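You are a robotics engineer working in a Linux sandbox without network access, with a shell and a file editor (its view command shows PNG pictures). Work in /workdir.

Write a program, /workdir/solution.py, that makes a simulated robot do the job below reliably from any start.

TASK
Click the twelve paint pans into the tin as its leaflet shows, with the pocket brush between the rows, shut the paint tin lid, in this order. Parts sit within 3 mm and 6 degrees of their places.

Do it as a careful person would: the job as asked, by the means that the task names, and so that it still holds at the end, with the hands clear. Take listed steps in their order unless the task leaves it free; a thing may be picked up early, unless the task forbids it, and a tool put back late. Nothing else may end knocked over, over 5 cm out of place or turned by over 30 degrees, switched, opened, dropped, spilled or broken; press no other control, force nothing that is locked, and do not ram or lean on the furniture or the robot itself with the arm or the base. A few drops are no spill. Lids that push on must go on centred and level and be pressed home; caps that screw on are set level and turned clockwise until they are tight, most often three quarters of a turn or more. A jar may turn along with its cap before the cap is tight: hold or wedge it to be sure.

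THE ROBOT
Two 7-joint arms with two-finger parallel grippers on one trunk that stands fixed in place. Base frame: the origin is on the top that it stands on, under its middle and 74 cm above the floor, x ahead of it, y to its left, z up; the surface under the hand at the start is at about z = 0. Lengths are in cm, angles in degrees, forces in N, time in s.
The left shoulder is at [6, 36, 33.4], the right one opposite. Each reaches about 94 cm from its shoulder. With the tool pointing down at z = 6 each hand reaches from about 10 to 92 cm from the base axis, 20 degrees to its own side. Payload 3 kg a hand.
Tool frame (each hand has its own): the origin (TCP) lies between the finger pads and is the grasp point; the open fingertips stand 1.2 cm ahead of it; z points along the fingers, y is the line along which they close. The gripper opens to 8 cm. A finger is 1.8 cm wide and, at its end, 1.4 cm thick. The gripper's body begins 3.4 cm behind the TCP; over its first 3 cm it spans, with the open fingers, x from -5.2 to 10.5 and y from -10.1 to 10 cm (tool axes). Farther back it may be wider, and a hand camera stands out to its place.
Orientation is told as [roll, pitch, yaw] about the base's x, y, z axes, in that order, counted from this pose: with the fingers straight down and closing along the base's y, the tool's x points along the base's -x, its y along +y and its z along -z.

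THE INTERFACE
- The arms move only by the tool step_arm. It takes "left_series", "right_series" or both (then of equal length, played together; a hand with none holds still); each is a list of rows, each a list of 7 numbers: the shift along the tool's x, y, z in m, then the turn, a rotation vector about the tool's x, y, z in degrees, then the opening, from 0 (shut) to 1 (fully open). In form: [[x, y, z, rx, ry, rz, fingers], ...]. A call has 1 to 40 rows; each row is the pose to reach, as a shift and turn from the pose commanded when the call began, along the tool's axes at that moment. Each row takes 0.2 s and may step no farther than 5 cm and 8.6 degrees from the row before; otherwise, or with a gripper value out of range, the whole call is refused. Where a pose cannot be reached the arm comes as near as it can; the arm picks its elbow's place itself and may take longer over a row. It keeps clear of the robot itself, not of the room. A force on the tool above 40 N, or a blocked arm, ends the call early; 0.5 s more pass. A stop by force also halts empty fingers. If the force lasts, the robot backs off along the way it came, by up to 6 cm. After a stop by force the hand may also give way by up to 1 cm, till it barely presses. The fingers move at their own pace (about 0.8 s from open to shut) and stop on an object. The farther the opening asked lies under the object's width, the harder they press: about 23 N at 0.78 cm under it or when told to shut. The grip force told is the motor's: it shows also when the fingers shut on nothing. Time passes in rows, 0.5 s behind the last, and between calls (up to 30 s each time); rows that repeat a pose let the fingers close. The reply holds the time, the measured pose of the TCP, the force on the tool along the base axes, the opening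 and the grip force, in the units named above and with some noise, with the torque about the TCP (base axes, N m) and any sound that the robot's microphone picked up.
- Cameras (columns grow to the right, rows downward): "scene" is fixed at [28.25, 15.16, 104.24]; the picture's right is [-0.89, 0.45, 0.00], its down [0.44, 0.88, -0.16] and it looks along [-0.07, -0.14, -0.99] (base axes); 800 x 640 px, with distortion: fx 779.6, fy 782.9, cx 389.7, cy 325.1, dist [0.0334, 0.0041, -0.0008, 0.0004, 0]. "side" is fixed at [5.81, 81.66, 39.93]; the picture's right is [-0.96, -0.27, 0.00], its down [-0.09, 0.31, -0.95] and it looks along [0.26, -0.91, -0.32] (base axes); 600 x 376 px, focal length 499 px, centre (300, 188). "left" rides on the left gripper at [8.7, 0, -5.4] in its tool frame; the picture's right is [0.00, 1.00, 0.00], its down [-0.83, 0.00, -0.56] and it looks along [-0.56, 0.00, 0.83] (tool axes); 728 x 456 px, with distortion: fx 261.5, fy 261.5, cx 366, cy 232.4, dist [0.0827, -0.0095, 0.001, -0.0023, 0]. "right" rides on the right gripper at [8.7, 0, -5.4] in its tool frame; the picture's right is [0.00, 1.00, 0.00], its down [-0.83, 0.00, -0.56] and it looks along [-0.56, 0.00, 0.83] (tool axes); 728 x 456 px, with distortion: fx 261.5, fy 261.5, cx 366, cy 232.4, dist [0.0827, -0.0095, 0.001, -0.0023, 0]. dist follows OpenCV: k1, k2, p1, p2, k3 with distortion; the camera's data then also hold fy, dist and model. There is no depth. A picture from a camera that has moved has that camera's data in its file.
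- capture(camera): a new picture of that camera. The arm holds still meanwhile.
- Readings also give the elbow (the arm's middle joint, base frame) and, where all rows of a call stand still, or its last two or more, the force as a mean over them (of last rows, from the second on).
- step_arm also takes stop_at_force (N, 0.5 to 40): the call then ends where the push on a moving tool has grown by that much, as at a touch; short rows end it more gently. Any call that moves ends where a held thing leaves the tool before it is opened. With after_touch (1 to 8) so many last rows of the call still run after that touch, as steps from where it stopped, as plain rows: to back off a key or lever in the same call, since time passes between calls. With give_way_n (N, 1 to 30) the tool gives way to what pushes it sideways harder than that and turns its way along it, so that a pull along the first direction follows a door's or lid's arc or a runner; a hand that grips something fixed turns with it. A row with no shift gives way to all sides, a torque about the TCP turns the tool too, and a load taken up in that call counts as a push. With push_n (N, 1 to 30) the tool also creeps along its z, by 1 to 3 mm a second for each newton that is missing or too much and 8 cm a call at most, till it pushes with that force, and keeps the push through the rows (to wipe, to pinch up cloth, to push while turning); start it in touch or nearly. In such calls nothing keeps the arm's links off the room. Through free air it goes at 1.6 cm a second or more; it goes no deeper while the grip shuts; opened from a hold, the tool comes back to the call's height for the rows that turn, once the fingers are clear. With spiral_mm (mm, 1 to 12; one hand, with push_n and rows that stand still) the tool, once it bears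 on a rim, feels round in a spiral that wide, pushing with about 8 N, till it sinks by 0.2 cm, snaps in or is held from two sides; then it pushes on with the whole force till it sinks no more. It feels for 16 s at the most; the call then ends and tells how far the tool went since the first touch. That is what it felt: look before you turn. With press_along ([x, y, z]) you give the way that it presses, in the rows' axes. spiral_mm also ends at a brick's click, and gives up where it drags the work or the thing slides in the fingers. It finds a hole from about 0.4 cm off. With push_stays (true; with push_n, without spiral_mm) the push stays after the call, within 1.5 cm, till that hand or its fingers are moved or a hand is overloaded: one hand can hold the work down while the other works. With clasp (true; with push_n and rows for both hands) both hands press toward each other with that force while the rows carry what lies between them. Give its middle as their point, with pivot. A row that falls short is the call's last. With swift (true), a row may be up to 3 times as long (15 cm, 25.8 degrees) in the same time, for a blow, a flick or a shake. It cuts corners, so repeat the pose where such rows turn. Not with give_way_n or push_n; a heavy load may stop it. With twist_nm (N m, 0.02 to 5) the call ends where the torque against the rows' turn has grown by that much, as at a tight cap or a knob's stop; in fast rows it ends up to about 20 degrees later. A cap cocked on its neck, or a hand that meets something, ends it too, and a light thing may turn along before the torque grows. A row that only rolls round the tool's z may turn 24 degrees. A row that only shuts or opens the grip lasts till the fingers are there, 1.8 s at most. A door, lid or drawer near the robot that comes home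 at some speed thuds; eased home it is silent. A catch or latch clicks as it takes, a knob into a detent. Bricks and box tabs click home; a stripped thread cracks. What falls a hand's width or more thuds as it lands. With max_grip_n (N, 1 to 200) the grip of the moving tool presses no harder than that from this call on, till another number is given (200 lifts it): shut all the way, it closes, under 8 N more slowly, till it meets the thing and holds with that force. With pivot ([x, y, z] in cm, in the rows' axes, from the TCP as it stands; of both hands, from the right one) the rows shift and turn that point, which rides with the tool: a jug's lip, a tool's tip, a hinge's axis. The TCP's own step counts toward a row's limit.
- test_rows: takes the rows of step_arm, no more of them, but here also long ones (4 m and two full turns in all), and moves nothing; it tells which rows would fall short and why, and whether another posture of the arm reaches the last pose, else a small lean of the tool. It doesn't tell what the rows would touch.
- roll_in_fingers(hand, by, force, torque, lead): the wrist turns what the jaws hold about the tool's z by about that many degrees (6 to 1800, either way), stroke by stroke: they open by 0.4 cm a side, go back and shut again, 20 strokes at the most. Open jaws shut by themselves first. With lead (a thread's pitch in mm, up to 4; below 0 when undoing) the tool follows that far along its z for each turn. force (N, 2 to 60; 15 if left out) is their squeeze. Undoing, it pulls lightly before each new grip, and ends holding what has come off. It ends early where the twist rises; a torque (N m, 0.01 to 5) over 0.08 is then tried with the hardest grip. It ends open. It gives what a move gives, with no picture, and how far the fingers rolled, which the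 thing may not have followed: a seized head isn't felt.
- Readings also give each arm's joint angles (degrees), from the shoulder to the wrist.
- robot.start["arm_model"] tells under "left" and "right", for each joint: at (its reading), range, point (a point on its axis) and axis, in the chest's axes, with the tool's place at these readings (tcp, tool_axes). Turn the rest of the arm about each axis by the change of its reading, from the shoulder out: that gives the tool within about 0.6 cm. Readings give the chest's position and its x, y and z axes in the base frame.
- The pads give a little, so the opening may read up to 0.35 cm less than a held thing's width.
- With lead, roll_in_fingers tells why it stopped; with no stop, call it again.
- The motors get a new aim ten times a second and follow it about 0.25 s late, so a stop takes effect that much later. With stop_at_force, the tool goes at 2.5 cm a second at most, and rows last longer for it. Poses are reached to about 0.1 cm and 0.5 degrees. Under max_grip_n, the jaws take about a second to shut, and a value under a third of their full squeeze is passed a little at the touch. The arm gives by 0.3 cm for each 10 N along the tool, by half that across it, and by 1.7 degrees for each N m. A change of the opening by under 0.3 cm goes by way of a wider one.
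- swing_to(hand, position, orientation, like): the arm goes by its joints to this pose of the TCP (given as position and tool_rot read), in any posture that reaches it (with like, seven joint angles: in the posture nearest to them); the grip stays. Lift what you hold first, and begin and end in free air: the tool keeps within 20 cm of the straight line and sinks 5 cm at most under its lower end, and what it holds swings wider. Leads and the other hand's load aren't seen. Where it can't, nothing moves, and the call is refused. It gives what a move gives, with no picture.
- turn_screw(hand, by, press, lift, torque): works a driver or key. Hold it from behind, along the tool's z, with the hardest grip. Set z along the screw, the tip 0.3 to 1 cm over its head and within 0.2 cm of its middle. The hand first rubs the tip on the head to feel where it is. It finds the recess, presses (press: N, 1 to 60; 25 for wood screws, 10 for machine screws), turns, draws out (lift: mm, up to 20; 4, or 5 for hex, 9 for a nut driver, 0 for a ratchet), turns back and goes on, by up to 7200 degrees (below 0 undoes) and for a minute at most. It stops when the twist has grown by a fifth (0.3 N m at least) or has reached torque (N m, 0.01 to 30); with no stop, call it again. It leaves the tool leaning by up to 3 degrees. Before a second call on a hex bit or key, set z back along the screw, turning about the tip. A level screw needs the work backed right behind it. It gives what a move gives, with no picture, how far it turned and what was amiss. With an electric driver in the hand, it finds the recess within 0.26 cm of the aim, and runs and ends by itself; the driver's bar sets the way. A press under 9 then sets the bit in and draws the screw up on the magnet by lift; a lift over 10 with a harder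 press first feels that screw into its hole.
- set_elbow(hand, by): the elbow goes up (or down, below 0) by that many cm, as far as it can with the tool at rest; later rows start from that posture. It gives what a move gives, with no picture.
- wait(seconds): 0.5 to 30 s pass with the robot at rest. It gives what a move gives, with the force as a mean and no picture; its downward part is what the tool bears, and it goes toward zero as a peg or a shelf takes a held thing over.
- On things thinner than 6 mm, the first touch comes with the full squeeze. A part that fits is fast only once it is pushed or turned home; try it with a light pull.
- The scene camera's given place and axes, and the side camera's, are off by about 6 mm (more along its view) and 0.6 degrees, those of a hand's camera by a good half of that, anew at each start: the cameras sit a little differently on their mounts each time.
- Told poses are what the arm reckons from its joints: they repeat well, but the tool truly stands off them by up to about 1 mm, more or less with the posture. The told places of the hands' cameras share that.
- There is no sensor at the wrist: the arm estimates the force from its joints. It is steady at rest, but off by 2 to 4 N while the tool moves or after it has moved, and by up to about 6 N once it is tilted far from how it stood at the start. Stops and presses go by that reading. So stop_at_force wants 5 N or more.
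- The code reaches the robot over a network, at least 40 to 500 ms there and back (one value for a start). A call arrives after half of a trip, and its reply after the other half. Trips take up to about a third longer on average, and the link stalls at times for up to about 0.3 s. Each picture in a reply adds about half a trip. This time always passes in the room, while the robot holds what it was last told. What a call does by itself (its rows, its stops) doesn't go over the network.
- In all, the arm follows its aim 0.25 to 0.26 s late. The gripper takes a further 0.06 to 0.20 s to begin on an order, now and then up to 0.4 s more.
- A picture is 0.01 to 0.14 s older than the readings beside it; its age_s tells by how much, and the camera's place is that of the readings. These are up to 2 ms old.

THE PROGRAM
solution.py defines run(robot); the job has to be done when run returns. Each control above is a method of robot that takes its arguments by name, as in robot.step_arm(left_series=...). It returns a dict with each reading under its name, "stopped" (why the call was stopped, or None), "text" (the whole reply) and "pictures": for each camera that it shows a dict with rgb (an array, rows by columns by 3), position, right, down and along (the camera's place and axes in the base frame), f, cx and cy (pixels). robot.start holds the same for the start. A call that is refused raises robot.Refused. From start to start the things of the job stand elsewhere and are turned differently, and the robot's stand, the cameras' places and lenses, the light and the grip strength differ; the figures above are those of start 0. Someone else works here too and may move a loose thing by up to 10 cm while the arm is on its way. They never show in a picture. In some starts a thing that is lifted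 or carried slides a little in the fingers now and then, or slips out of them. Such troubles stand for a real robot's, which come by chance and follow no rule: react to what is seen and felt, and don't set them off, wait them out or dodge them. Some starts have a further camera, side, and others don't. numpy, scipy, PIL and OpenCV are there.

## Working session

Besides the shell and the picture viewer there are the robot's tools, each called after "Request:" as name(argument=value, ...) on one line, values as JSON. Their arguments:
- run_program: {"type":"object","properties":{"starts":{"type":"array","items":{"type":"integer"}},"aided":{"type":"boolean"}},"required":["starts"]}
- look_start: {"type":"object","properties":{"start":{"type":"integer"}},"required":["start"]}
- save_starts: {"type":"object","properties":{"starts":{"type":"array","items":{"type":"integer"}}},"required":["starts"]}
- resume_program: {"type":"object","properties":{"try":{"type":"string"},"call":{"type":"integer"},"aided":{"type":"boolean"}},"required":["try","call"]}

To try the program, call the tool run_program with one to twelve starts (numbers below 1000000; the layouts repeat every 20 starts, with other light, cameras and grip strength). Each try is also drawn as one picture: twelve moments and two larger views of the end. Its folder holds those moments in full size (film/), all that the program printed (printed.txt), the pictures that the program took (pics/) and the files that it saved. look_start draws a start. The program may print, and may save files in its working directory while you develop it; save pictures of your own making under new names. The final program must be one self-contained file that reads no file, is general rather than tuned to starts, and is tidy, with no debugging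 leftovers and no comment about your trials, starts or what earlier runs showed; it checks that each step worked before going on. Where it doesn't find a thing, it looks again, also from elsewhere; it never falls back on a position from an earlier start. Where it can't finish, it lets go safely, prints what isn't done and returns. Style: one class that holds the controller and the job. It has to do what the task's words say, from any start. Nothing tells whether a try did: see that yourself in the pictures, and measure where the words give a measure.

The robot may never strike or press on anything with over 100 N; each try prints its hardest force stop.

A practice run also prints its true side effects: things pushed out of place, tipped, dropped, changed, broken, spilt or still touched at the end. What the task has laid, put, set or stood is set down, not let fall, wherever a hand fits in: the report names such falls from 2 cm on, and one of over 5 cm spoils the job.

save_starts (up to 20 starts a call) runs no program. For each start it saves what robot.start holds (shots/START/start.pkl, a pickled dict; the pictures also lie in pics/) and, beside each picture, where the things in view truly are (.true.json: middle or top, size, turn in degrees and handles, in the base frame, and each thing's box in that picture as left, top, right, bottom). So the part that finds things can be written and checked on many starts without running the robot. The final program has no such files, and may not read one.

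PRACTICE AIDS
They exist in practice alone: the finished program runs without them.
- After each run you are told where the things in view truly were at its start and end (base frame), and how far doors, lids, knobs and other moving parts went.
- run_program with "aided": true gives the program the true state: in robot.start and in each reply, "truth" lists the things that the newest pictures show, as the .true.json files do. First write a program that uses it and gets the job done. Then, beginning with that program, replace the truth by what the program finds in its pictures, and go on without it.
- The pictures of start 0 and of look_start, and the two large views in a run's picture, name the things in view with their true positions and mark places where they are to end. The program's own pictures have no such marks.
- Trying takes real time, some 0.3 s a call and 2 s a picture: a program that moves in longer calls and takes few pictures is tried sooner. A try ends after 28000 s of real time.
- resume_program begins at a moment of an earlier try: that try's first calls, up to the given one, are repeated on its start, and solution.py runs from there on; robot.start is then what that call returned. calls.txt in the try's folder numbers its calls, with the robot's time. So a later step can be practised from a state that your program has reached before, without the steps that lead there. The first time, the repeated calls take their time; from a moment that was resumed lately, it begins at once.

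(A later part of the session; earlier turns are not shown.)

```bash
cd /workdir && sed -n 420,840p dev/main.py
```

```text
        pose[5] = self.aim[self.hand][5] + wrapped(pose[5] - self.aim[self.hand][5])
        return pose

    def width(self):
        return self.reading[f"{self.hand}_grip_width"]

    def series(self, poses, openings):
        """The rows that lead through poses, as the argument of step_arm or test_rows."""
        start = self.aim[self.hand]
        axes = matrix(start) @ POSE_TO_TOOL
        rows, turn = [], np.zeros(3)
        for pose, opening in zip(poses, openings):
            before = turn
            turn = Rotation.from_matrix(axes.T @ matrix(pose) @ POSE_TO_TOOL).as_rotvec(degrees=True)
            if np.linalg.norm(turn - before) > 180:    # count on past half a turn
                turn = turn * (1 - 360 / np.linalg.norm(turn))
            rows.append([*(pose[:3] - start[:3]) @ axes / 100, *turn, min(opening / 8, 1)])
        return {f"{self.hand}_series": np.array(rows).tolist()}

    def reaches(self, *way):
        poses = along(self.aim[self.hand], way, 40, 60)
        reply = self.robot.test_rows(**self.series(poses, [self.opening[self.hand]] * len(poses)))
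        return "every row is in reach" in reply["text"]

    def play(self, poses, openings, **options):
        """Run a row for each pose, and tell whether the hand got through them."""
        for first in range(0, len(poses), 20):
            rows = slice(first, first + 20)
            self.reading = self.robot.step_arm(**self.series(poses[rows], openings[rows]), **options)
            self.aim[self.hand], self.opening[self.hand] = poses[rows][-1], openings[rows][-1]
            self.sounds += [line for line in self.reading["text"].splitlines() if "heard" in line]
            cut_short = self.reading["stopped"] or "out of reach" in self.reading["text"]
            if cut_short or "push_n" in options:
                self.aim[self.hand] = self.pose()
            if cut_short:
                return False
        return True

    def move(self, *way, opening=None, step=4.0, **options):
        poses = along(self.aim[self.hand], way, step, 8)
        opening = self.opening[self.hand] if opening is None else opening
        return self.play(poses, [opening] * len(poses), **options)

    def settle(self):
        """At rest in free air, take out the drift that long ways add to the reckoned position."""
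        self.aim[self.hand] = np.r_[self.pose()[:3], self.aim[self.hand][3:]]

    def set_fingers(self, opening):
        self.move(self.aim[self.hand], self.aim[self.hand], opening=opening)

    def rise(self, by):
        return self.move(at_height(self.aim[self.hand], self.aim[self.hand][2] + by))

    def touch(self, z, force, step=0.15):
        """Go straight down, to z at most, and tell whether something was met on the way."""
        return not self.move(at_height(self.aim[self.hand], z), step=step, stop_at_force=force)

    def way_to(self, pose):
        """An empty hand's way to a pose, over everything on the board."""
        here = self.aim[self.hand]
        if np.abs(pose - here)[[0, 1, 3, 4, 5]].max() < 1:
            return [pose]
        return [at_height(here, max(here[2], TRAVEL_Z)), at_height(pose, max(pose[2], TRAVEL_Z)), pose]

    def travel(self, pose, opening=None):
        """Take the empty hand to a pose if the arm reaches it, and tell whether it got there."""
        way = self.way_to(pose)
        arrived = self.reaches(*way) and self.move(*way, pose, opening=opening)
        if arrived:
            self.settle()
        return arrived

    def visit(self, pose, opening=None):
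        """Bring a hand to a pose: the one for which it is easier, else the other."""
        for hand in sorted(SIDES, key=lambda hand: (strain(hand, pose), hand != self.hand)):
            self.use(hand)
            if self.travel(pose, opening):
                return True
        return False

    def park(self):
        """Take the working hand out to its own side, with the elbow up."""
        side, here = SIDES[self.hand], self.aim[self.hand]
        self.move(at_height(here, np.clip(here[2], TRAVEL_Z, 28)))
        aside = np.array([44, 54 * side, 26, 0, 0, 20.0 * side])
        for _ in range(4):
            arrived = self.move(np.array([44, self.aim[self.hand][1], 26, 0, 0, 0]), aside, opening=8)
            self.reading = self.robot.set_elbow(hand=self.hand, by=20)
            here = self.aim[self.hand] = self.pose()
            if arrived:
                return
            self.move(np.r_[(here[:2] + [42, 0]) / 2, here[2:]])    # unturned, away from the robot itself
        raise RuntimeError(f"the {self.hand} arm does not get out of the way")

    def use(self, hand):
        if hand != self.hand:
            self.park()
            self.hand = hand

    def look(self, mask_fingers=True):
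        """A view through the working hand's camera."""
        self.settle()
        picture = self.robot.capture(camera=self.hand)["pictures"][self.hand]
        view = SimpleNamespace(
            rgb=picture["rgb"].astype(np.float32),
            hidden=np.pad(np.zeros(np.subtract(picture["rgb"].shape[:2], 6), np.uint8), 3,
                          constant_values=1),
            position=np.subtract(picture["position"], [0, 0, self.level[self.hand]]),
            axes=np.array([picture["right"], picture["down"], picture["along"]], float),
            lens=np.array([[picture["f"], 0, picture["cx"]],
                           [0, picture.get("fy", picture["f"]), picture["cy"]], [0, 0, 1]], float),
            distortion=np.array(picture.get("dist", np.zeros(5)), float),
            mount=self.mount[self.hand])
        if mask_fingers:
            self.hide_fingers(view)
        return view

    def hide_fingers(self, view):
        gap = self.width() / 2
        finger = np.vstack([grid((-1.1, 1.1), (gap - 0.1, gap + 1.7), [-FINGERTIP - 0.1]),
                            grid((-2.0, 2.0), (gap - 0.1, gap + 3.6), [3.4])])
        for side in (1, -1):
            hide(view, place(self.pose(), finger * [1, side, 1]))

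    # ------------------------------------------------------------------------------- seeing

    def by_tin(self, x, y, z, roll=0.0, pitch=0.0, yaw=0.0):
        """A pose given in the tin's frame."""
        return np.r_[place(self.tin, [x, y, z]), roll, pitch, yaw + self.tin[5]]

    def goal(self, name):
        return self.by_tin(*self.slots[name])

    def offset(self, name):
        """How far a thing is shifted and turned from its place."""
        off = self.things[name] - self.goal(name)
        return np.linalg.norm(off[:2]), abs(wrapped(off[5], 360 if name == BRUSH else 180))

    def almost_in(self, name):
        """Whether a thing lies so near its place that it can be slid in."""
        shift, turn = self.offset(name)
        if name == BRUSH:
            return abs(local(self.tin, self.things[name][:3])[0]) < 0.8 and shift < 1.6 and turn < 10
        return shift < 0.7 and turn < 12 and self.things[name][2] + PAN_HALF[2] < SEATED_Z + 0.6

    def support(self, point):
        """The height of the tin's floor, the board or the table under a point."""
        x, y, _ = local(self.tin, np.r_[point[:2], 0])
        if abs(x) < TIN_HALF[0] + 0.3 and abs(y) < TIN_HALF[1] + 0.3:
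            return FLOOR_Z
        return BOARD_Z if BOARD_X[0] < x < BOARD_X[1] and abs(y) < BOARD_Y else 0.0

    def find_tin(self):
        """Look about for a pale oblong of the tin's size inside a dark wall."""
        for x, y in product((36, 50), (-5, -25, 15)):
            if not self.visit(np.array([x, y, 25, 0, 20, 0.0]), opening=8):
                continue
            view = self.look()
            for bound in range(60, 220, 20):
                for contour in contours(cv2.GaussianBlur(view.rgb[..., 2], (0, 0), 1) > bound):
                    if len(contour) < 150:
                        continue
                    middle, heading, length, width, fill = oblong(land(view, contour, FLOOR_Z))
                    if abs(length - 14.6) < 1.3 and abs(width - 10.8) < 1.3 and fill > 0.85:
                        pose = np.r_[middle, 0, 0, 0, wrapped(heading + 90, 180)]
                        tin = fit([view], TIN_OUTLINE, 0, pose, [1, 1, 0.5, 0, 0, 5], (6, 3, 2))
                        if tin.agreeing > 0.6:
                            self.tin = at_height(tin.pose, 0)
                            return
        raise RuntimeError("the tin was not found")

    def calibrate(self):
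        """Feel the height of the tin's rim, then find from views of the tin how the camera sits."""
        side = SIDES[self.hand]
        x, y = 1.0, -side * (TIN_HALF[1] - 0.1)
        rim = RIM_Z + FINGERTIP
        if not self.travel(self.by_tin(x, y, rim + 1), opening=0) or not self.touch(rim - 1, 6):
            raise RuntimeError("the tin's rim was not felt")
        error = self.pose()[2] - rim
        self.level[self.hand] += error
        self.aim[self.hand] = self.aim[self.hand] - [0, 0, error, 0, 0, 0]
        self.rise(2)

        views, tin = [], None
        for pose in (self.by_tin(2, -3 * side, 9), self.by_tin(-1, -3 * side, 10, yaw=-90 * side),
                     self.by_tin(-1, -3 * side, 10, yaw=-180 * side),
                     self.by_tin(6, -16 * side, 15, pitch=20)):
            if self.travel(pose, opening=8):
                views.append(self.look())
                tin = fit(views, TIN_OUTLINE, 0, self.tin, [0.5, 0.5, 0, 0, 0, 1], (24, 12, 6, 3, 2), 0.35)
                self.tin = tin.pose
                for view in views:
                    view.mount = self.mount[self.hand] = tin.mount
        if len(views) < 3 or tin.agreeing < 0.6:
            raise RuntimeError(f"the {self.hand} camera does not agree with the tin's shape")

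    def refit_tin(self, view):
        """Measure the tin anew: it has play in its blocks, and the arm's error shifts with its pose."""
        covered = altered(view, hidden=view.hidden.copy())
        for name, pose in self.things.items():
            hide(covered, place(pose, grid(*((-half, half) for half in half_size(name) + 0.15))))
        tin = fit([covered], TIN_OUTLINE, 0, self.tin, [0.3, 0.3, 0.05, 0, 0, 1], (7, 4, 2))
        if tin.agreeing > 0.55:
            self.tin = at_height(tin.pose, 0)
        return tin.agreeing > 0.55

    def read_leaflet(self):
        """Learn each thing's place from the leaflet that stands behind the tin, lid side up."""
        for x, y, pitch in ((10, 0, -35), (13, 8, -40), (13, -8, -40), (8, 0, -45)):
            if self.visit(self.by_tin(x, y, 26, pitch=pitch), opening=8) \
                    and self.read_patches(self.look()):
                return
        raise RuntimeError("the leaflet could not be read")

    def read_patches(self, view):
        paper = np.percentile(view.rgb[view.hidden == 0], 95, axis=0)
        middles, areas, misfits = [], [], []
        for contour, colour in even_patches(view, 300):
            middle, _, length, width, fill = oblong(contour)
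            if fill > 0.8 and length < 2.2 * width and colour.min() < 0.75 * paper.min() \
                    and all(np.linalg.norm(middle - other) > 10 for other in middles):
                middles.append(middle)
                areas.append(length * width)
                misfits.append(paint_misfit(colour, paper * BOARD_OVER_PAPER))
        if len(middles) < len(PAINTS):
            return False
        odd_size = np.abs(np.log(areas / np.median(areas)))
        patches = np.array(middles)[linear_sum_assignment(np.transpose(misfits) + odd_size)[1]]

        # The camera is upside down: the row by the lid is the lower one, and +y is to the right.
        by_height = np.argsort(-patches[:, 1])
        order = np.concatenate([row[np.argsort(-patches[row, 0])] for row in np.split(by_height, 2)])
        cells = grid((1, -1), np.arange(2.5, -3, -1), [0])
        printed = cells * [4.9, 5.5, 0]
        _, turn, shift = cv2.solvePnP(printed, patches[order], view.lens, view.distortion)
        expected = cv2.projectPoints(printed, turn, shift, view.lens, view.distortion)[0][:, 0]
        if np.abs(expected - patches[order]).max() > 6:
            return False
        eye, axes = camera(view)
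        sheet = grid(np.arange(-14, 20), spaced(22, 1.5), [0])
        self.leaflet = (sheet @ cv2.Rodrigues(turn)[0].T + shift.T) @ axes + eye

        for index, (row, column, _) in zip(order, cells):
            self.slots[list(PAINTS)[index]] = (ROW_X * row, SLOT_PITCH * column, SEATED_Z - PAN_HALF[2])
        drawn = cv2.projectPoints(grid([0], (-10.5, 10.5), [0]), turn, shift, view.lens, view.distortion)
        right_end, left_end = sample(cv2.blur(view.rgb, (7, 5)), drawn[0])[:, 0, 1]
        self.slots[BRUSH] = (0, 0, FLOOR_Z + BRUSH_HALF[2], 0, 0, 90 if left_end > right_end else -90)
        return True

    def board_colour(self, view, near):
        """The board's colour in a view, taken from round about a point."""
        spots = grid(np.arange(BOARD_X[0] + 1, BOARD_X[1], 1.5), spaced(BOARD_Y - 1, 1.5), [BOARD_Z])
        spots = place(self.tin, spots[(np.abs(spots[:, 1]) > 9) | (spots[:, 0] < -7)])
        spots = spots[visible(view, project(view, spots))]
        if len(spots) == 0:
            return np.median(view.rgb, axis=(0, 1))
        nearest = spots[np.argsort(np.linalg.norm(spots - near, axis=1))[:90]]
        return np.median(sample(view.rgb, project(view, nearest)[None])[0], axis=0)

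    def measure_pan(self, views, pose, colour):
        """A pan lies flat on the board or the tin's floor if it seems to, else at any height and tilt."""
        start = np.r_[pose[:2], self.support(pose) + PAN_HALF[2], 0, 0, pose[5]]
        flat = fit(views, PAINT_OUTLINE, colour, start, LEVEL_SLACK, (4, 2, 2))
        loose = fit(views, PAINT_OUTLINE, colour, pose, [0.6, 0.6, 0.3 * len(views), 5, 5, 10], (6, 3, 2))
        for _ in range(2):    # no corner can lie under the support
            least = start[2] + np.abs(matrix(loose.pose)[2]) @ PAN_HALF - PAN_HALF[2]
            if loose.pose[2] < least - 0.25:
                pose = np.r_[land(views[-1], project(views[-1], loose.pose[:3]), least)[0], loose.pose[3:]]
                loose = fit(views, PAINT_OUTLINE, colour, pose, [0.6, 0.6, 0.05, 15, 15, 10], (6, 3, 2))
        raised = len(views) > 1 and loose.pose[2] > start[2] + 0.3
        better = flat.agreeing < (loose.agreeing if raised else 0.75)
        return loose if better and loose.agreeing > 0.8 else flat

    def measure_brush(self, views, pose, colour):
        """The brush shows its height poorly, so it is taken to rest on what lies under its middle."""
        obstacles = self.obstacles(but=BRUSH)
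        for _ in range(2):
            under = obstacles[(np.abs(local(at_height(pose, 0), obstacles)) < [2.5, 0.7, 3.5]).all(1), 2]
            start = at_height(pose, max([self.support(pose), *under]) + BRUSH_HALF[2])
            brush = fit(views, HANDLE_OUTLINE, colour, start, LEVEL_SLACK, (9, 4, 2))
            pose = brush.pose
        return brush

    @staticmethod
    def measure_overturned(views, name, pose, colour):
        """A white face is paler than what lies round it, so its edges are sought in negatives."""
        negatives = [altered(view, rgb=255 - view.rgb) for view in views]
        slack = [0.6, 0.6, 0.2 * len(views), 3, 3, 10]
        return fit(negatives, face_outline(*OVERTURNED[name]), 255 - colour, pose, slack, (6, 3, 2))

    def measure(self, views, name):
        pose, colour = self.things[name], self.colours[name]
        if name in OVERTURNED:
            return self.measure_overturned(views, name, pose, colour)
        return (self.measure_brush if name == BRUSH else self.measure_pan)(views, pose, colour)

    def footprint(self, view, contour, top):
        """A contour as an oblong, for a thing with its top so high above whatever it lies on."""
        z = top + self.support(land(view, contour.mean(axis=0), BOARD_Z + top)[0])
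        return (z, *oblong(land(view, contour, z)))

    def scan(self, view, overturned=False):
        """Note the things that a view shows from near enough, with one overturned pan at most."""
        for corners in (self.lid(), self.leaflet):
            hide(view, corners)
        sights = [*self.pans_in(view), *self.brushes_in(view),
                  *(self.overturned_in(view) if overturned else ())]
        for _, name, pose, colour in sorted(sights, key=lambda sight: sight[0]):
            ray = view.position - pose[:3]
            near = np.linalg.norm(ray) < min(33, 2 * ray[2]) and pose[0] > 9
            seated = any(np.linalg.norm((pose - self.things[other])[:3]) < 0.6 for other in self.done)
            if near and not seated and name not in self.done:
                if name in OVERTURNED:
                    self.forget_overturned()
                self.things[name], self.colours[name] = pose, colour

    def forget_overturned(self):
        for name in OVERTURNED:
            self.things.pop(name, None)

    def pans_in(self, view):
        taken = []
        for contour, colour in even_patches(view, 40):
            z, middle, heading, length, width, fill = self.footprint(view, contour, 2 * PAN_HALF[2])
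            if not (2.1 < length < 3.6 and 1.0 < width < 2.3 and fill > 0.75) \
                    or any(np.linalg.norm(middle - other) < 1 for other in taken):
                continue
            pose = np.r_[middle, z - PAN_HALF[2], 0, 0, heading]
            misfit = paint_misfit(colour, self.board_colour(view, pose[:3]))
            if misfit.min() > min(0.28, np.sort(misfit)[1] - 0.07):
                continue
            name = list(PAINTS)[misfit.argmin()]
            pan = self.measure_pan([view], pose, colour)
            edge, out = PAINT_OUTLINE
            rim = sample(view.rgb, project(view, place(pan.pose, edge[0] + 0.05 * out))[None])[0]
            white_rim = np.mean(rim[:, 2] > colour.min() + 3 + np.ptp(colour) / 12) > 0.5
            if white_rim and pan.agreeing > max(0.7, 0.5 + 2 * misfit.min()):
                taken.append(middle)
                yield pan.agreeing - misfit.min(), name, pan.pose, colour

    def overturned_in(self, view):
        """White faces of a pan's size, those near the hand scoring best."""
        for (contour, colour), (name, half) in product(even_patches(view, 40), OVERTURNED.items()):
            z, middle, heading, length, width, fill = self.footprint(view, contour, 2 * half[2])
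            misfit = np.hypot(length / 2 / half[0] - 0.94, width / 2 / half[1] - 0.94)
            heading = self.roll_axis + wrapped(heading - self.roll_axis, 180)
            pose = np.r_[middle, z - half[2], 0, 0, heading]
            if misfit > 0.24 or fill < 0.77 or (colour / self.board_colour(view, pose[:3]) < WHITE).any():
                continue
            behind = land(view, contour.mean(axis=0), FLOOR_Z)[0]
            if self.support(behind) == FLOOR_Z and not self.covers_divider(view, pose, half):
                continue
            face = self.measure_overturned([view], name, pose, colour)
            if face.agreeing > 0.65:
                away = np.linalg.norm(middle - self.pose()[:2])
                yield face.agreeing - misfit - half[2] / 4 - away / 20, name, face.pose, colour

    def covers_divider(self, view, pose, half):
        """Whether a white face hides one of the tin's dividers, as an empty slot's floor does not."""
        rows = np.array([[-ROW_X], [ROW_X]])
        dividers = np.vstack([
            grid((rows + [-0.6, 0, 0.6]).ravel(), SLOT_PITCH * np.arange(-3, 4), [DIVIDER_Z]),
            grid((rows + [-SLOT_LENGTH / 2, SLOT_LENGTH / 2]).ravel(), SLOT_PITCH * np.arange(-2.5, 3),
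                 [DIVIDER_Z])])
        on_face = land(view, project(view, place(self.tin, dividers)), pose[2] + half[2])
        return (np.abs(local(pose, on_face))[:, :2] < half[:2] - 0.3).all(1).any()

    def brushes_in(self, view):
        red, green, blue = cv2.split(cv2.GaussianBlur(view.rgb, (0, 0), 0.8))
        handle = (green < 0.55 * red) & (green < 1.5 * blue + 8) & (view.hidden == 0)
        for contour in contours(cv2.morphologyEx(handle.astype(np.uint8), cv2.MORPH_CLOSE, np.ones((3, 3)))):
            z, middle, heading, length, width, _ = self.footprint(view, contour[:, 0], BRUSH_HALF[2])
            if not (4.0 < length < 6.8 and 0.5 < width < 1.9):
                continue
            poses = [np.r_[place(np.r_[middle, z, 0, 0, yaw], [-np.mean(HANDLE_X), 0, 0]), 0, 0, yaw]
                     for yaw in (heading, wrapped(heading + 180))]
            caps = [self.colour_along(view, pose, 0.0, 5.0) for pose in poses]
            pose = poses[int(np.argmin([cap[2] / (cap[0] + 1) for cap in caps]))]
            colour = self.colour_along(view, pose, HANDLE_X[0] + 1, HANDLE_X[1] - 1)
            brush = self.measure_brush([view], pose, colour)
            if brush.agreeing > 0.6:
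                yield brush.agreeing, BRUSH, brush.pose, colour

    @staticmethod
    def colour_along(view, pose, start, end):
        """The colour of the strip from start to end along a thing's middle."""
        strip = place(pose, grid(np.linspace(start, end, 12), (-0.2, 0, 0.2), [0]))
        return np.median(sample(view.rgb, project(view, strip)[None])[0], axis=0)

    def search(self, names):
        """Look over the board, from one place after another, for these things. Returns what is found."""
        stands = [(6, 0, 15), (6, -18, 15), (6, 18, 15), (13, -20, 17), (13, 20, 17), (8, -32, 17),
                  (8, 32, 17), (2, -10, 17), (2, 10, 17), (14, 0, 22), (6, -18, 21), (6, 18, 21)]
        if self.last_at is not None:
            x, y, _ = local(self.tin, self.last_at)
            aside = (0, -4, 4)[sum(self.failures.values()) % 3]    # a new angle after each failure
            stands = [(x + 6, y + aside, 14), *sorted(stands, key=lambda stand: abs(stand[1] - y))]
        for stand in stands:
            if sum(name in self.things for name in [*names, *OVERTURNED]) >= len(names):
                break
            if self.visit(self.by_tin(*stand, pitch=20), opening=8):
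                self.scan(self.look(), overturned=self.last_at is not None and BRUSH not in names)
        if all(name in self.things for name in names):
            self.forget_overturned()
        found = [name for name in [*names, *OVERTURNED] if name in self.things]
        if not found:
            raise RuntimeError("not found: " + ", ".join(names))
        return found

    def inspect(self):
        """Look into the tin, and tell whether everything that was put in still sits in its place."""
        wrong = set(self.done)
        for pose in (self.by_tin(5, 0, 13, pitch=15), self.by_tin(6, -3, 16, pitch=20),
                     self.by_tin(6, 3, 11, pitch=20)):
            if wrong and self.visit(pose, opening=8):
                view = self.look()
                self.refit_tin(view)
                wrong = {name for name in wrong if not self.shows_in_place(view, name)}
        for name in wrong:
            del self.things[name]
        self.done -= wrong
```

```bash
cd /workdir && sed -n 840,1300p dev/main.py
```

```text
        self.done -= wrong
        return not wrong

    def shows_in_place(self, view, name):
        goal = self.goal(name)
        seen = fit([view], outline_of(name), self.colours[name], goal, LEVEL_SLACK, (6, 3, 2))
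        if name != BRUSH:
            colour = self.colour_along(view, goal + [0, 0, PAN_HALF[2], 0, 0, 0], -1, 1)
            misfit = paint_misfit(colour, self.board_colour(view, goal[:3]))
            if misfit[list(PAINTS).index(name)] > misfit.min() + 0.07:
                return False
        off = seen.pose - goal
        return seen.agreeing > 0.55 and np.linalg.norm(off[:2]) < 0.22 and abs(off[5]) < 4

    # ----------------------------------------------------------------------------- planning

    def lid(self):
        """Points on the open lid."""
        sheet = grid(-np.linspace(0, LID_TAB[0], 20), spaced(TIN_HALF[1], 1), (0, LID_TAB[1]))
        return place(self.by_tin(HINGE_X, 0, RIM_Z, pitch=LID_OPEN), sheet)

    def obstacles(self, but):
        """Points on the tin and its blocks, the open lid, the leaflet and all things but one."""
        rim = border(*TIN_HALF, 0.4, 0)[0] + [0, 0, RIM_Z]
        blocks = border(TIN_HALF[0] + 0.9, TIN_HALF[1] + 0.9, 0.4, 0)[0] + [0, 0, BOARD_Z + 0.5]
        clouds = [place(self.tin, rim), place(self.tin, blocks), self.lid(), self.leaflet]
        for name, pose in self.things.items():
            x, y, z = half_size(name)
            if name != but:
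                clouds.append(place(pose, grid(spaced(x, 0.4), spaced(y, 0.4), [z])))
        return np.vstack(clouds)

    @staticmethod
    def clear(obstacles, pose, opening, load=None):
        """Whether the hand, with the box of a load under its fingers, keeps off the obstacles."""
        gap = opening / 2
        boxes = [((-7, -7, 14), (7, 7, 27)),                                          # wrist
                 ((-11.5, -4, 3.2), (0, 4, 14)),                                      # camera
                 ((-5.0, -10.5, 3.0), (5.6, 10.5, 14)),                               # body
                 ((-2.2, -gap - 3.5, 1.0), (2.2, gap + 3.5, 3.4)),                    # knuckles
                 ((-1.05, -gap - 1.6, -FINGERTIP - 0.02), (1.05, gap + 1.6, 1.0))]    # fingers
        if load is not None:
            boxes.append(((-load[0], -load[1], -load[2]), (load[0], load[1], 0)))
        points = local(pose, obstacles)
        return not any(((points > low) & (points < high)).all(1).any() for low, high in boxes)

    def grips(self, name, pose, quarters, pitches=(0,), skews=(0,), heights=(0.22, 0.7, 0.92)):
        """Ways to take a thing, with the fingertips at the given heights over its underside.

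        The hand is turned against the thing by quarter turns and by a skew, which the closing
        fingers take out.
        """
        half = half_size(name)
        shifts, heights = ((0, 1.6, -1.6), (0.3,)) if name == BRUSH else ((0,), heights)
        for hand, quarter, pitch, skew, shift, height in product(
                SIDES, quarters, pitches, skews, shifts, heights):
            tilt, slant = np.radians(np.abs([pitch, skew]))
            z = height - half[2] + FINGERTIP * np.cos(tilt) + 0.9 * np.sin(tilt)
            heading = np.r_[pose[:3], 0, 0, pose[5]]
            grip = np.r_[place(heading, [shift, 0, z]), 0, pitch, pose[5] + 90 * quarter + skew]
            hard = max(strain(hand, grip), strain(hand, backed(grip, STANDOFF)))
            if hard > 6:
                continue
            span, length = 2 * half[1 - quarter % 2], 2 * half[quarter % 2]
            kind = name, hand, round(grip[5] / 20) % 18, pitch, shift
            cost = (3 * hard + 14 * (height - heights[0]) + abs(pitch) / 15 + abs(skew) / 10 + abs(shift)
                    + 2 * (hand != self.hand) + 2.5 * self.failures[kind])
            for room, extra in ((2.0, 0), (1.2, 1)) if name in OVERTURNED else ((1.2, 0), (0.6, 3)):
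                yield SimpleNamespace(
                    name=name, hand=hand, kind=kind, thing=pose, grip=grip.copy(), turn=-90 * quarter,
                    span=span, opening=span * np.cos(slant) + length * np.sin(slant) + room,
                    drop=None, roll=0, final=False, cost=cost + extra)

    def direct_plans(self, name, pose):
        """Plans that take a thing from a pose straight to its place, or roll an overturned pan on.

        A pan is rolled by its ends from face to face, always the same way, till its paint is up.
        """
        if name in OVERTURNED:
            for quarters, (start, end) in (((-1, 3), PITCH_RANGE), ((1, -3), PITCH_RANGE[::-1])):
                for plan in self.grips(name, pose, quarters, [start], heights=[0.22]):
                    plan.roll, plan.cost = end - start, plan.cost - abs(start) / 15
                    yield plan
            return
        goal = self.goal(name)
        for plan in self.grips(name, pose, (-2, 0, 2, -4, 4)):
            plan.drop = at_height(goal, SEATED_Z + FINGERTIP + 0.1)
            if name == BRUSH:    # the hand comes in short of the lid
                plan.drop = self.by_tin(-1, 0, plan.drop[2])
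                plan.drop[5] = wrapped(goal[5] - plan.turn)
            plan.final = True
            plan.cost += 3 * strain(plan.hand, plan.drop) + abs(plan.drop[5] - plan.grip[5]) / 200
            yield plan

    def shifting_plans(self, name):
        """Plans that first move a thing to a better spot, for one that is hard to get at."""
        quarters = (-2, 0, 2) if name == BRUSH else range(-3, 4)
        skews = (0,) if name == BRUSH else (0, -25, 25)
        pitches = (0, -15, 20, 35, *PITCH_RANGE)
        return self.grips(name, self.things[name], quarters, pitches, skews)

    def free_spots(self, name):
        """Poses on the board where a thing has room: if possible those with an easy next step."""
        obstacles = self.obstacles(but=name)
        half = half_size(name)
        spots = [self.by_tin(x, y, BOARD_Z + half[2], yaw=yaw) for x, y, yaw in
                 product((6, 3, 0, -3), (-26, -22, -18, -14, 14, 18, 22, 26), range(-150, 181, 30))]
        roomy = [spot for spot in spots
                 if not (np.abs(local(spot, obstacles)) < half + [1.2, 2.5, 1.5]).all(1).any()]
        return [spot for spot in roomy if any(
            plan.cost < 2.9 and self.clear(obstacles, plan.grip, plan.opening)
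            for plan in self.direct_plans(name, spot))] or roomy

    def drops(self, plan, spots, obstacles):
        """The hand's poses for leaving a thing at one of the spots, the easiest first."""
        options = []
        for spot in spots:
            shift, turn = spot[:3] - plan.thing[:3], wrapped(spot[5] - plan.turn - plan.grip[5])
            drop = plan.grip + [*shift, 0, plan.roll, turn]
            if plan.roll or np.linalg.norm(shift) > 3 or abs(wrapped(spot[5] - plan.thing[5])) > 20:
                options.append((3 * strain(plan.hand, drop) + np.linalg.norm(shift) / 8 + abs(turn) / 60, drop))
        options.sort(key=lambda option: option[0])
        return (drop for _, drop in options if self.clear(obstacles, drop, plan.opening))

    def routes(self, plan, drop, obstacles, lifts):
        """Free ways from a plan's grip to above a drop, so much higher than the things in the tin."""
        half = half_size(plan.name)
        under = plan.grip[2] - plan.thing[2] + half[2]
        overhang = np.linalg.norm((plan.grip - plan.thing)[:2])
        load = (half[0] + overhang + 0.4, max(half[1], plan.span / 2) + 0.4, under + 0.2)
        x, y, _ = local(self.tin, plan.grip[:3])
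        middle = (y + local(self.tin, drop[:3])[1]) / 2
        for lift in lifts:
            z = max(SEATED_Z + under, plan.grip[2]) + lift
            start, end = at_height(plan.grip, z), at_height(drop, z)
            ways = [[start, end]]
            for turns, via_x, via_y in product(([end], [start], [start, end]), (x, 0, -3), (y, middle)):
                corner = place(self.tin, [via_x, via_y, z])
                ways.append([start, *(np.r_[corner, turned[3:]] for turned in turns), end])
            limit = max(strain(plan.hand, start), strain(plan.hand, end)) + 1
            for way in ways:
                if all(strain(plan.hand, pose) < limit and self.clear(obstacles, pose, plan.span, load)
                       for pose in along(start, way, 1.5, 8)):
                    yield way
                    break

    def choose(self, pending):
        """The best plan for any pending thing that keeps clear of the others and is in reach."""
        obstacles = {name: self.obstacles(but=name) for name in pending}
        spots = cache(self.free_spots)
        refused = set()
        for plan, lifts in self.candidates(pending):
            around, key = obstacles[plan.name], (plan.kind, round(plan.grip[5] / 100), lifts)
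            if key in refused or not all(self.clear(around, backed(plan.grip, by), plan.opening)
                                         for by in (0, 2, 4, 7, STANDOFF)):
                continue
            drops = [plan.drop] if plan.final else self.drops(plan, spots(plan.name), around)
            for drop in islice(drops, 2):
                for way in self.routes(plan, drop, around, lifts):
                    self.use(plan.hand)
                    if self.reaches(*self.way_to(backed(plan.grip, STANDOFF)), plan.grip, *way, drop):
                        plan.drop, plan.way = drop, way
                        return plan
                    refused.add(key)
        return None

    def candidates(self, pending):
        """Plans with the heights to carry at, the most welcome first: a low way lets nothing fall far."""
        low, high = (0.8, 2.8), (5.8, 9.8)
        direct = [plan for name in pending for plan in self.direct_plans(name, self.things[name])]
        easy = [plan for plan in direct if plan.cost < 6.5 + 4 * self.shifts[plan.name]]
        yield from product(sorted(easy, key=lambda plan: plan.cost), [low])
        shifting = [plan for name in pending for plan in self.shifting_plans(name)]
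        fresh = [plan for plan in shifting if self.shifts[plan.name] < 2]
        for plans, lifts in ((fresh, low), (direct, low), (direct, high), (shifting, low), (shifting, high)):
            yield from product(sorted(plans, key=lambda plan: plan.cost), [lifts])

    def drag_ways(self, name):
        """The hand's first and last poses for dragging a thing away from its neighbours."""
        obstacles, middle = self.obstacles(but=name), self.things[name][:3]
        beside = (obstacles - middle)[obstacles[:, 2] > middle[2] - 0.4, :2]
        open_ground = self.by_tin(2, np.copysign(19, local(self.tin, middle)[1]), middle[2])[:3]

        def merit(shift):
            room = sum(np.linalg.norm(beside - part * shift[:2], axis=1).min().clip(0, 4) for part in (0.4, 1))
            return room - 0.2 * np.linalg.norm(middle + shift - open_ground)

        shift = max((2.6 * np.array([np.cos(a), np.sin(a), 0]) for a in np.arange(12) * np.pi / 6), key=merit)
        lead = 0.17 if self.drags[name] % 2 and name != BRUSH else -0.2    # ahead of the middle or behind
        top = middle + lead * shift + [0, 0, half_size(name)[2] + FINGERTIP]
        ways = [(np.r_[top, 0, pitch, yaw], np.r_[top + shift, 0, pitch, yaw])
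                for pitch, yaw in product((0, -15, 20, -28), (0, 45, -45, 90, -90))]
        return [way for way in ways if all(self.clear(obstacles, at_height(pose, z), 0) for pose in way
                                           for z in np.arange(top[2] + 0.8, TRAVEL_Z, 2))]

    # ----------------------------------------------------------------------------- handling

    def home_in(self, plan):
        """Come down over a thing, looking twice, and shift the plan's grip to where it truly is."""
        name, views = plan.name, []
        far, near = backed(plan.grip, STANDOFF), backed(plan.grip, 4)
        del self.things[name]
        for way in (self.way_to(far), [near]):
            if not self.move(*way, way[-1], opening=min(plan.opening + 2, 8)):
                self.park()
                return False
            views.append(self.look())
            self.scan(views[-1], overturned=name in OVERTURNED and name not in self.things)
            if name not in self.things or np.linalg.norm((self.things[name] - plan.thing)[:2]) > 1.2:
                return False
        thing = self.measure(views, name)
        if thing.agreeing < 0.6:
            del self.things[name]
            return False
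        pose = self.things[name] = thing.pose
        turn = wrapped(pose[5] - plan.thing[5], 360 if name == BRUSH else 180)
        plan.grip = plan.grip + [*(pose - plan.thing)[:3], 0, 0, turn]
        plan.thing = pose
        return abs(turn) < 10 and self.clear(self.obstacles(but=name), plan.grip, plan.opening - 0.2)

    def take(self, plan):
        """Grip a thing, and note how it sits in the fingers."""
        self.move(backed(plan.grip, 2), opening=plan.opening)
        self.move(plan.grip, step=0.4, stop_at_force=8)
        del self.things[plan.name]
        if self.pose()[2] < plan.grip[2] + (0.15 if plan.final else 0.4):
            self.set_fingers(0)
            if abs(self.width() + 0.1 - plan.span) < 0.3:
                seat = local(self.pose(), plan.thing[:3]) * [1, 0, 1]
                self.held = SimpleNamespace(name=plan.name, span=plan.span, seat=seat, turn=plan.turn)
                return True
            self.set_fingers(plan.opening)
        self.move(backed(self.aim[self.hand], 4))
        return False

    def still_held(self):
        """Whether the thing is still between the fingers. If it is not, the hand rises."""
        if self.held and abs(self.width() + 0.1 - self.held.span) > 0.4:
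            if self.width() > 0.3:
                self.set_down()
            self.held, self.last_at = None, self.pose()[:3]
            self.rise(3)
        return self.held is not None

    def carry(self, plan):
        plan.way[0] = at_height(plan.grip, plan.way[0][2])
        arrived = self.move(*plan.way, plan.way[-1], step=2.5)
        if self.still_held() and not arrived:
            self.set_down()
        return self.held is not None

    def set_down(self):
        """Lower what is held till it stands, and let go."""
        if self.held is None:
            return
        held, self.held = self.held, None
        self.touch(self.support(self.pose()) + FINGERTIP, 6, step=0.3)
        pose = self.pose()
        self.set_fingers(held.span + 0.8)
        self.move(backed(self.aim[self.hand], 4))
        self.last_at = place(pose, held.seat)
        heading = wrapped(pose[5] + held.turn)
        if held.name in OVERTURNED:
            self.roll_axis = heading
        else:
            self.things[held.name] = np.r_[self.last_at, 0, 0, heading]

    def put_in(self, plan):
        """Line the held thing up with its place by sight, let it in, and press a pan home."""
        name, held = plan.name, self.held
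        view = self.look(mask_fingers=False)
        tool = self.pose()
        expected = np.r_[place(tool, held.seat), 0, 0, tool[5] + held.turn]
        seen = fit([view], outline_of(name), self.colours[name], expected, [0.4, 0.4, 0.01, 0, 0, 1], (9, 4, 2))
        self.hide_fingers(view)
        self.things[name] = seen.pose
        self.refit_tin(view)
        del self.things[name]
        # Only the sideways offset is used: a shift along x looks just like a slide downward.
        self.sideways[self.hand].append(np.clip(local(tool, seen.pose[:3])[1], -0.15, 0.15))
        seat = held.seat + [0, np.median(self.sideways[self.hand]), 0]

        goal = self.goal(name)
        drop = plan.drop.copy()
        drop[5] += wrapped(goal[5] - held.turn - drop[5], 180)
        drop[:2] += goal[:2] - place(drop, seat)[:2]
        self.move(at_height(drop, tool[2]))
        self.sounds.clear()
        self.touch(drop[2], 6, step=0.3)
        for _ in range(2):
            error = (drop - self.pose()) * [1, 1, 0, 0, 0, 0]
            if np.linalg.norm(error) > 0.04:
                self.move(self.aim[self.hand] + error)
        if not self.still_held():
            return
        self.held, self.last_at = None, goal[:3]
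        self.set_fingers(held.span + 0.7)
        self.rise(0.8)
        if name == BRUSH:
            self.rise(3)
        else:
            self.set_fingers(0)
            self.press(name)

    def press(self, name, lined_up=False):
        """Press the pan under the shut fingers. It is in if it snaps, or if it lies true and low."""
        self.touch(SEATED_Z + FINGERTIP - 0.25, 10)
        low = self.pose()[2] - FINGERTIP < SEATED_Z + 0.08
        self.rise(1.5)
        if any("snap" in sound for sound in self.sounds) or (lined_up and low):
            self.accept(name)

    def accept(self, name):
        self.done.add(name)
        self.things[name] = self.goal(name)

    def nudge(self, name):
        """Slide a thing that lies almost in its place the rest of the way with the fingertips."""
        self.nudges[name] += 1
        shift, turn = self.offset(name)
        lined_up = shift < 0.15 and turn < 3
        pose, goal = self.things.pop(name), self.goal(name)
        top = pose[2] + half_size(name)[2] + FINGERTIP
        if not self.visit(np.r_[pose[:2], top + 0.8, 0, 0, self.tin[5]], opening=0):
            raise RuntimeError(f"the {name} is out of reach")
        self.sounds.clear()
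        self.touch(SEATED_Z + FINGERTIP - 0.35, 5, step=0.1)
        if name == BRUSH and lined_up and self.pose()[2] - FINGERTIP < SEATED_Z + 0.08:
            self.accept(name)
        else:
            end = np.r_[goal[:2], self.pose()[2] - 0.15, 0, 0, self.tin[5]]
            self.move(at_height(self.aim[self.hand], end[2]), end, step=0.1)
            if name != BRUSH:
                circle = np.radians(np.arange(0, 720, 45))
                self.move(*(end + [0.2 * np.cos(a), 0.2 * np.sin(a), 0, 0, 0, 0] for a in circle), end)
                self.press(name, lined_up)
        self.rise(2)

    def drag(self, name):
        """Slide or roll a thing that cannot be gripped toward more room, the fingertips on its top."""
        self.drags[name] += 1
        self.misses[name] = 0
        ways = self.drag_ways(name)
        self.last_at = self.things.pop(name)[:3]
        for start, end in ways[:3]:
            if self.visit(at_height(start, start[2] + 1.6), opening=0):
                if self.touch(start[2] - 0.6, 5):
                    z = self.pose()[2] - 0.15
                    self.move(at_height(start, z), at_height(end, z), step=0.3, stop_at_force=18)
                self.rise(3)
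                return

    def shut_lid(self):
        """Tip the lid over between the fingers, ease it down, and press it shut."""
        for _ in range(3):
            self.lower_lid()
            shut = SHUT_LID_Z + FINGERTIP
            if not self.visit(self.by_tin(-4, 0, shut + 2), opening=0):
                break
            self.touch(shut - 0.35, 12)
            height = self.pose()[2]
            self.rise(3)
            if abs(height - shut) < 0.15:
                self.lid_shut = True
                return
            if height > shut:
                raise RuntimeError("something keeps the lid from shutting")
        raise RuntimeError("the lid did not come down")

    def lower_lid(self):
        """One finger pushes the lid's tab from behind, then the other lets it slide down."""
        angles = np.r_[LID_OPEN + 3:60:-4, 60:4:-2.5]
        cosine, sine = np.cos(np.radians(angles)), np.sin(np.radians(angles))
        tab_x = HINGE_X - LID_TAB[0] * cosine + LID_TAB[1] * sine
        tab_z = RIM_Z + LID_TAB[0] * sine + LID_TAB[1] * cosine
        openings = np.interp(angles, (30, 55), (8.0, 3.4))
        # The front finger draws up along the tab as it goes, so that it cannot wedge the lid.
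        depth = np.interp(angles, (5, 60, 100), (0.2, 2.2, 1.4))
        lead = np.interp(angles, (55, 75, 90), (0.0, 2.6, 2.6))
        xs = np.minimum.accumulate(tab_x - lead + openings / 2)
        zs = np.maximum(tab_z - depth, SHUT_LID_Z + 0.5) + FINGERTIP
        hands = sorted(SIDES, key=lambda hand: max(
            strain(hand, self.by_tin(xs[-1], 0, z, yaw=-90 * SIDES[hand])) for z in (zs[-1], TRAVEL_Z)))
        for hand in hands:
            self.use(hand)
            arc = [self.by_tin(x, 0, z, yaw=-90 * SIDES[hand]) for x, z in zip(xs, zs)]
            above = at_height(arc[0], TRAVEL_Z + 1)
            if self.reaches(*self.way_to(above), *arc[::4], arc[-1]):
                self.travel(above, opening=openings[0])
                if not self.touch(arc[0][2], 8, step=0.5):
                    self.play(arc, list(openings), stop_at_force=12)
                self.move(at_height(self.aim[self.hand], TRAVEL_Z))
                return
        raise RuntimeError("the lid is out of reach")


def run(robot):
    PaintTinJob(robot).run()
```

```bash
cd /workdir && cp dev/main.py solution.py && ls runs | tail -12 && sed -n 1,400p runs/037_start62/printed.txt | grep -n -i orange | head -60; cat dev/t9.py; cat dev/res.py
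```

```text
034_start30
035_start30
036_start43
036_start45
036_start49
036_start53
036_start56
036_start58
037_start62
037_start64
037_start67
037_start69
24:#368 put orange r -- seen-exp [ 0.05 -0.02 -0.03] ag 0.89 ('true-exp', array([ 0.01, -0.05,  0.06]), 'yaw -0 tilt 0')
26:  #368-371 search orange true [  2.8   3.3   1.9 -90.    5. ] seen [ 2.9  3.3  1.8  0.   0.  -0.7] ('upside down', 3.2, 18.0, 1.2)
27:#379 nudge orange 1 -- [ 33.1  -0.1   1.9 -90.    7. ]
29:  #379-382 search orange true [  2.8   3.3   1.9 -90.    7. ] seen [ 2.9  3.3  1.8  0.   0.  -0.8] ('upside down', 3.2, 18.0, 1.2)
30:#390 nudge orange 2 -- [ 33.   -0.1   1.9 -89.    7. ]
32:  #390-393 search orange true [  2.7   3.3   1.9 -89.    7. ] seen [ 2.8  3.3  1.8  0.   0.  -0.1] ('upside down', 3.2, 18.0, 1.2)
33:#401 nudge orange 3 -- [ 33.   -0.1   1.9 -90.    7. ]
35:  #401-404 search orange true [  2.7   3.3   1.9 -90.    7. ] seen [ 2.7  3.3  1.8  0.   0.  -0.8] ('upside down', 3.2, 18.0, 1.2)
36:#404 no plan ['orange']
37:#409 drag orange [33.01 -0.09  1.79] [31.5   2.51  6.56 -0.1   0.    0.1 ]
39:  #409-412 search orange true [  2.6   3.3   1.9 -92.    7. ] seen [ 2.7  3.3  1.8  0.   0.  -2.4] ('upside down', 3.2, 18.0, 1.2)
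40:#412 no plan ['orange']
41:#417 drag orange [32.98 -0.1   1.79] [31.97  1.62  6.53 -0.1  -0.1   0.2 ]
43:  #417-420 search orange true [  2.6   3.4   1.9 -92.    7. ] seen [ 2.7  3.4  1.8  0.   0.  -3.3] ('upside down', 3.2, 18.0, 1.2)
44:#420 no plan ['orange']
45:#425 drag orange [32.93 -0.03  1.79] [31.35  2.47  6.64 -0.1   0.1  -0.2 ]
47:  #425-428 search orange true [  2.7   3.3   1.9 -92.    7. ] seen [ 2.8  3.4  1.8  0.   0.  -2.7] ('upside down', 3.2, 18.0, 1.2)
48:#428 no plan ['orange']
49:#433 drag orange [33.03 -0.06  1.79] [31.97  1.72  6.6  -0.1   0.    0.1 ]
51:  #433-436 search orange true [  2.5   3.4   1.9 -93.    7. ] seen [ 2.6  3.4  1.8  0.   0.  -4.1] ('upside down', 3.2, 18.0, 1.2)
52:#436 no plan ['orange']
53:#453 no plan ['orange']
54:#472 no plan ['orange']
56:#480 no plan ['orange']
57:#480 no plan ['orange']
61:#488 no plan ['orange']
62:#500 no plan ['orange']
64:#518 no plan ['orange']
65:#518 no plan ['orange']
68:#535 no plan ['orange']
69:#535 no plan ['orange']
73:#543 no plan ['orange']
74:#543 no plan ['orange']
77:#558 no plan ['orange']
81:#588 no plan ['orange']
82:#588 no plan ['orange']
83:#588 no plan ['orange']
84:Stopped: no way to take: orange
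85:Not in place: orange, brush
from t8 import *
# usage: run out scale n1 n2 ... (pictures at or after these call numbers); optional crop around a thing
d=sys.argv[1]; S=load(d); name=sys.argv[2]; ims=[]
for n in map(int,sys.argv[3:]):
    p=next(p for p in S if p['n']>=n); j=job(p); v=view(j,p); t=tr(p,name)
    print(p['n'],p['by'],j.pose(),t and (t['centre'],t['yaw'],t['tilt']))
    im=p['rgb'][...,::-1]
    if t:
        c=project(v,np.array(t['centre'],float)); r=int(np.clip(1500/np.linalg.norm(v.position-t['centre']),40,130))
        im=cv2.resize(cv2.getRectSubPix(np.ascontiguousarray(im),(2*r,2*r),tuple(map(float,c))),(400,400),interpolation=cv2.INTER_CUBIC)
    else: im=cv2.resize(im,(400,400))
    ims.append(im)
cv2.imwrite('/tmp/a.png',np.hstack(ims))
"""usage: res.py rundir n extra.py  -> solution.py that resumes at the first picture call >= n; prints the call"""
import sys,pickle,base64
S=pickle.load(open(sys.argv[1]+'/shots.pkl','rb'))
p=next(p for p in S if p['n']>=int(sys.argv[2]))
rd={k:v for k,v in p['read'].items() if k!='truth'}
blob=base64.b64encode(pickle.dumps((p['state'],rd,p['n']))).decode()
extra=open(sys.argv[3]).read() if len(sys.argv)>3 else ''
open('solution.py','w').write(open('dev/main.py').read()+open('dev/log.py').read()+f'''
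import base64
def body(job): J.get_ready = lambda self: None; job.run()
def run(robot):
    state, rd, n = pickle.loads(base64.b64decode("{blob}"))
    spy = _Spy(robot); spy.n = n; spy.start = rd; job = spy.job = J(spy); job.__dict__.update(pickle.loads(state))
    try: body(job)
    finally:
        print('calls', spy.n, 't', job.reading['t'])
        for p in spy.shots: p['rgb'] = cv2.imencode('.png', p['rgb'])[1]
        pickle.dump(spy.shots, open('shots.pkl', 'wb'))
'''+extra)
print('resume at call',p['n'],p['by'])
```

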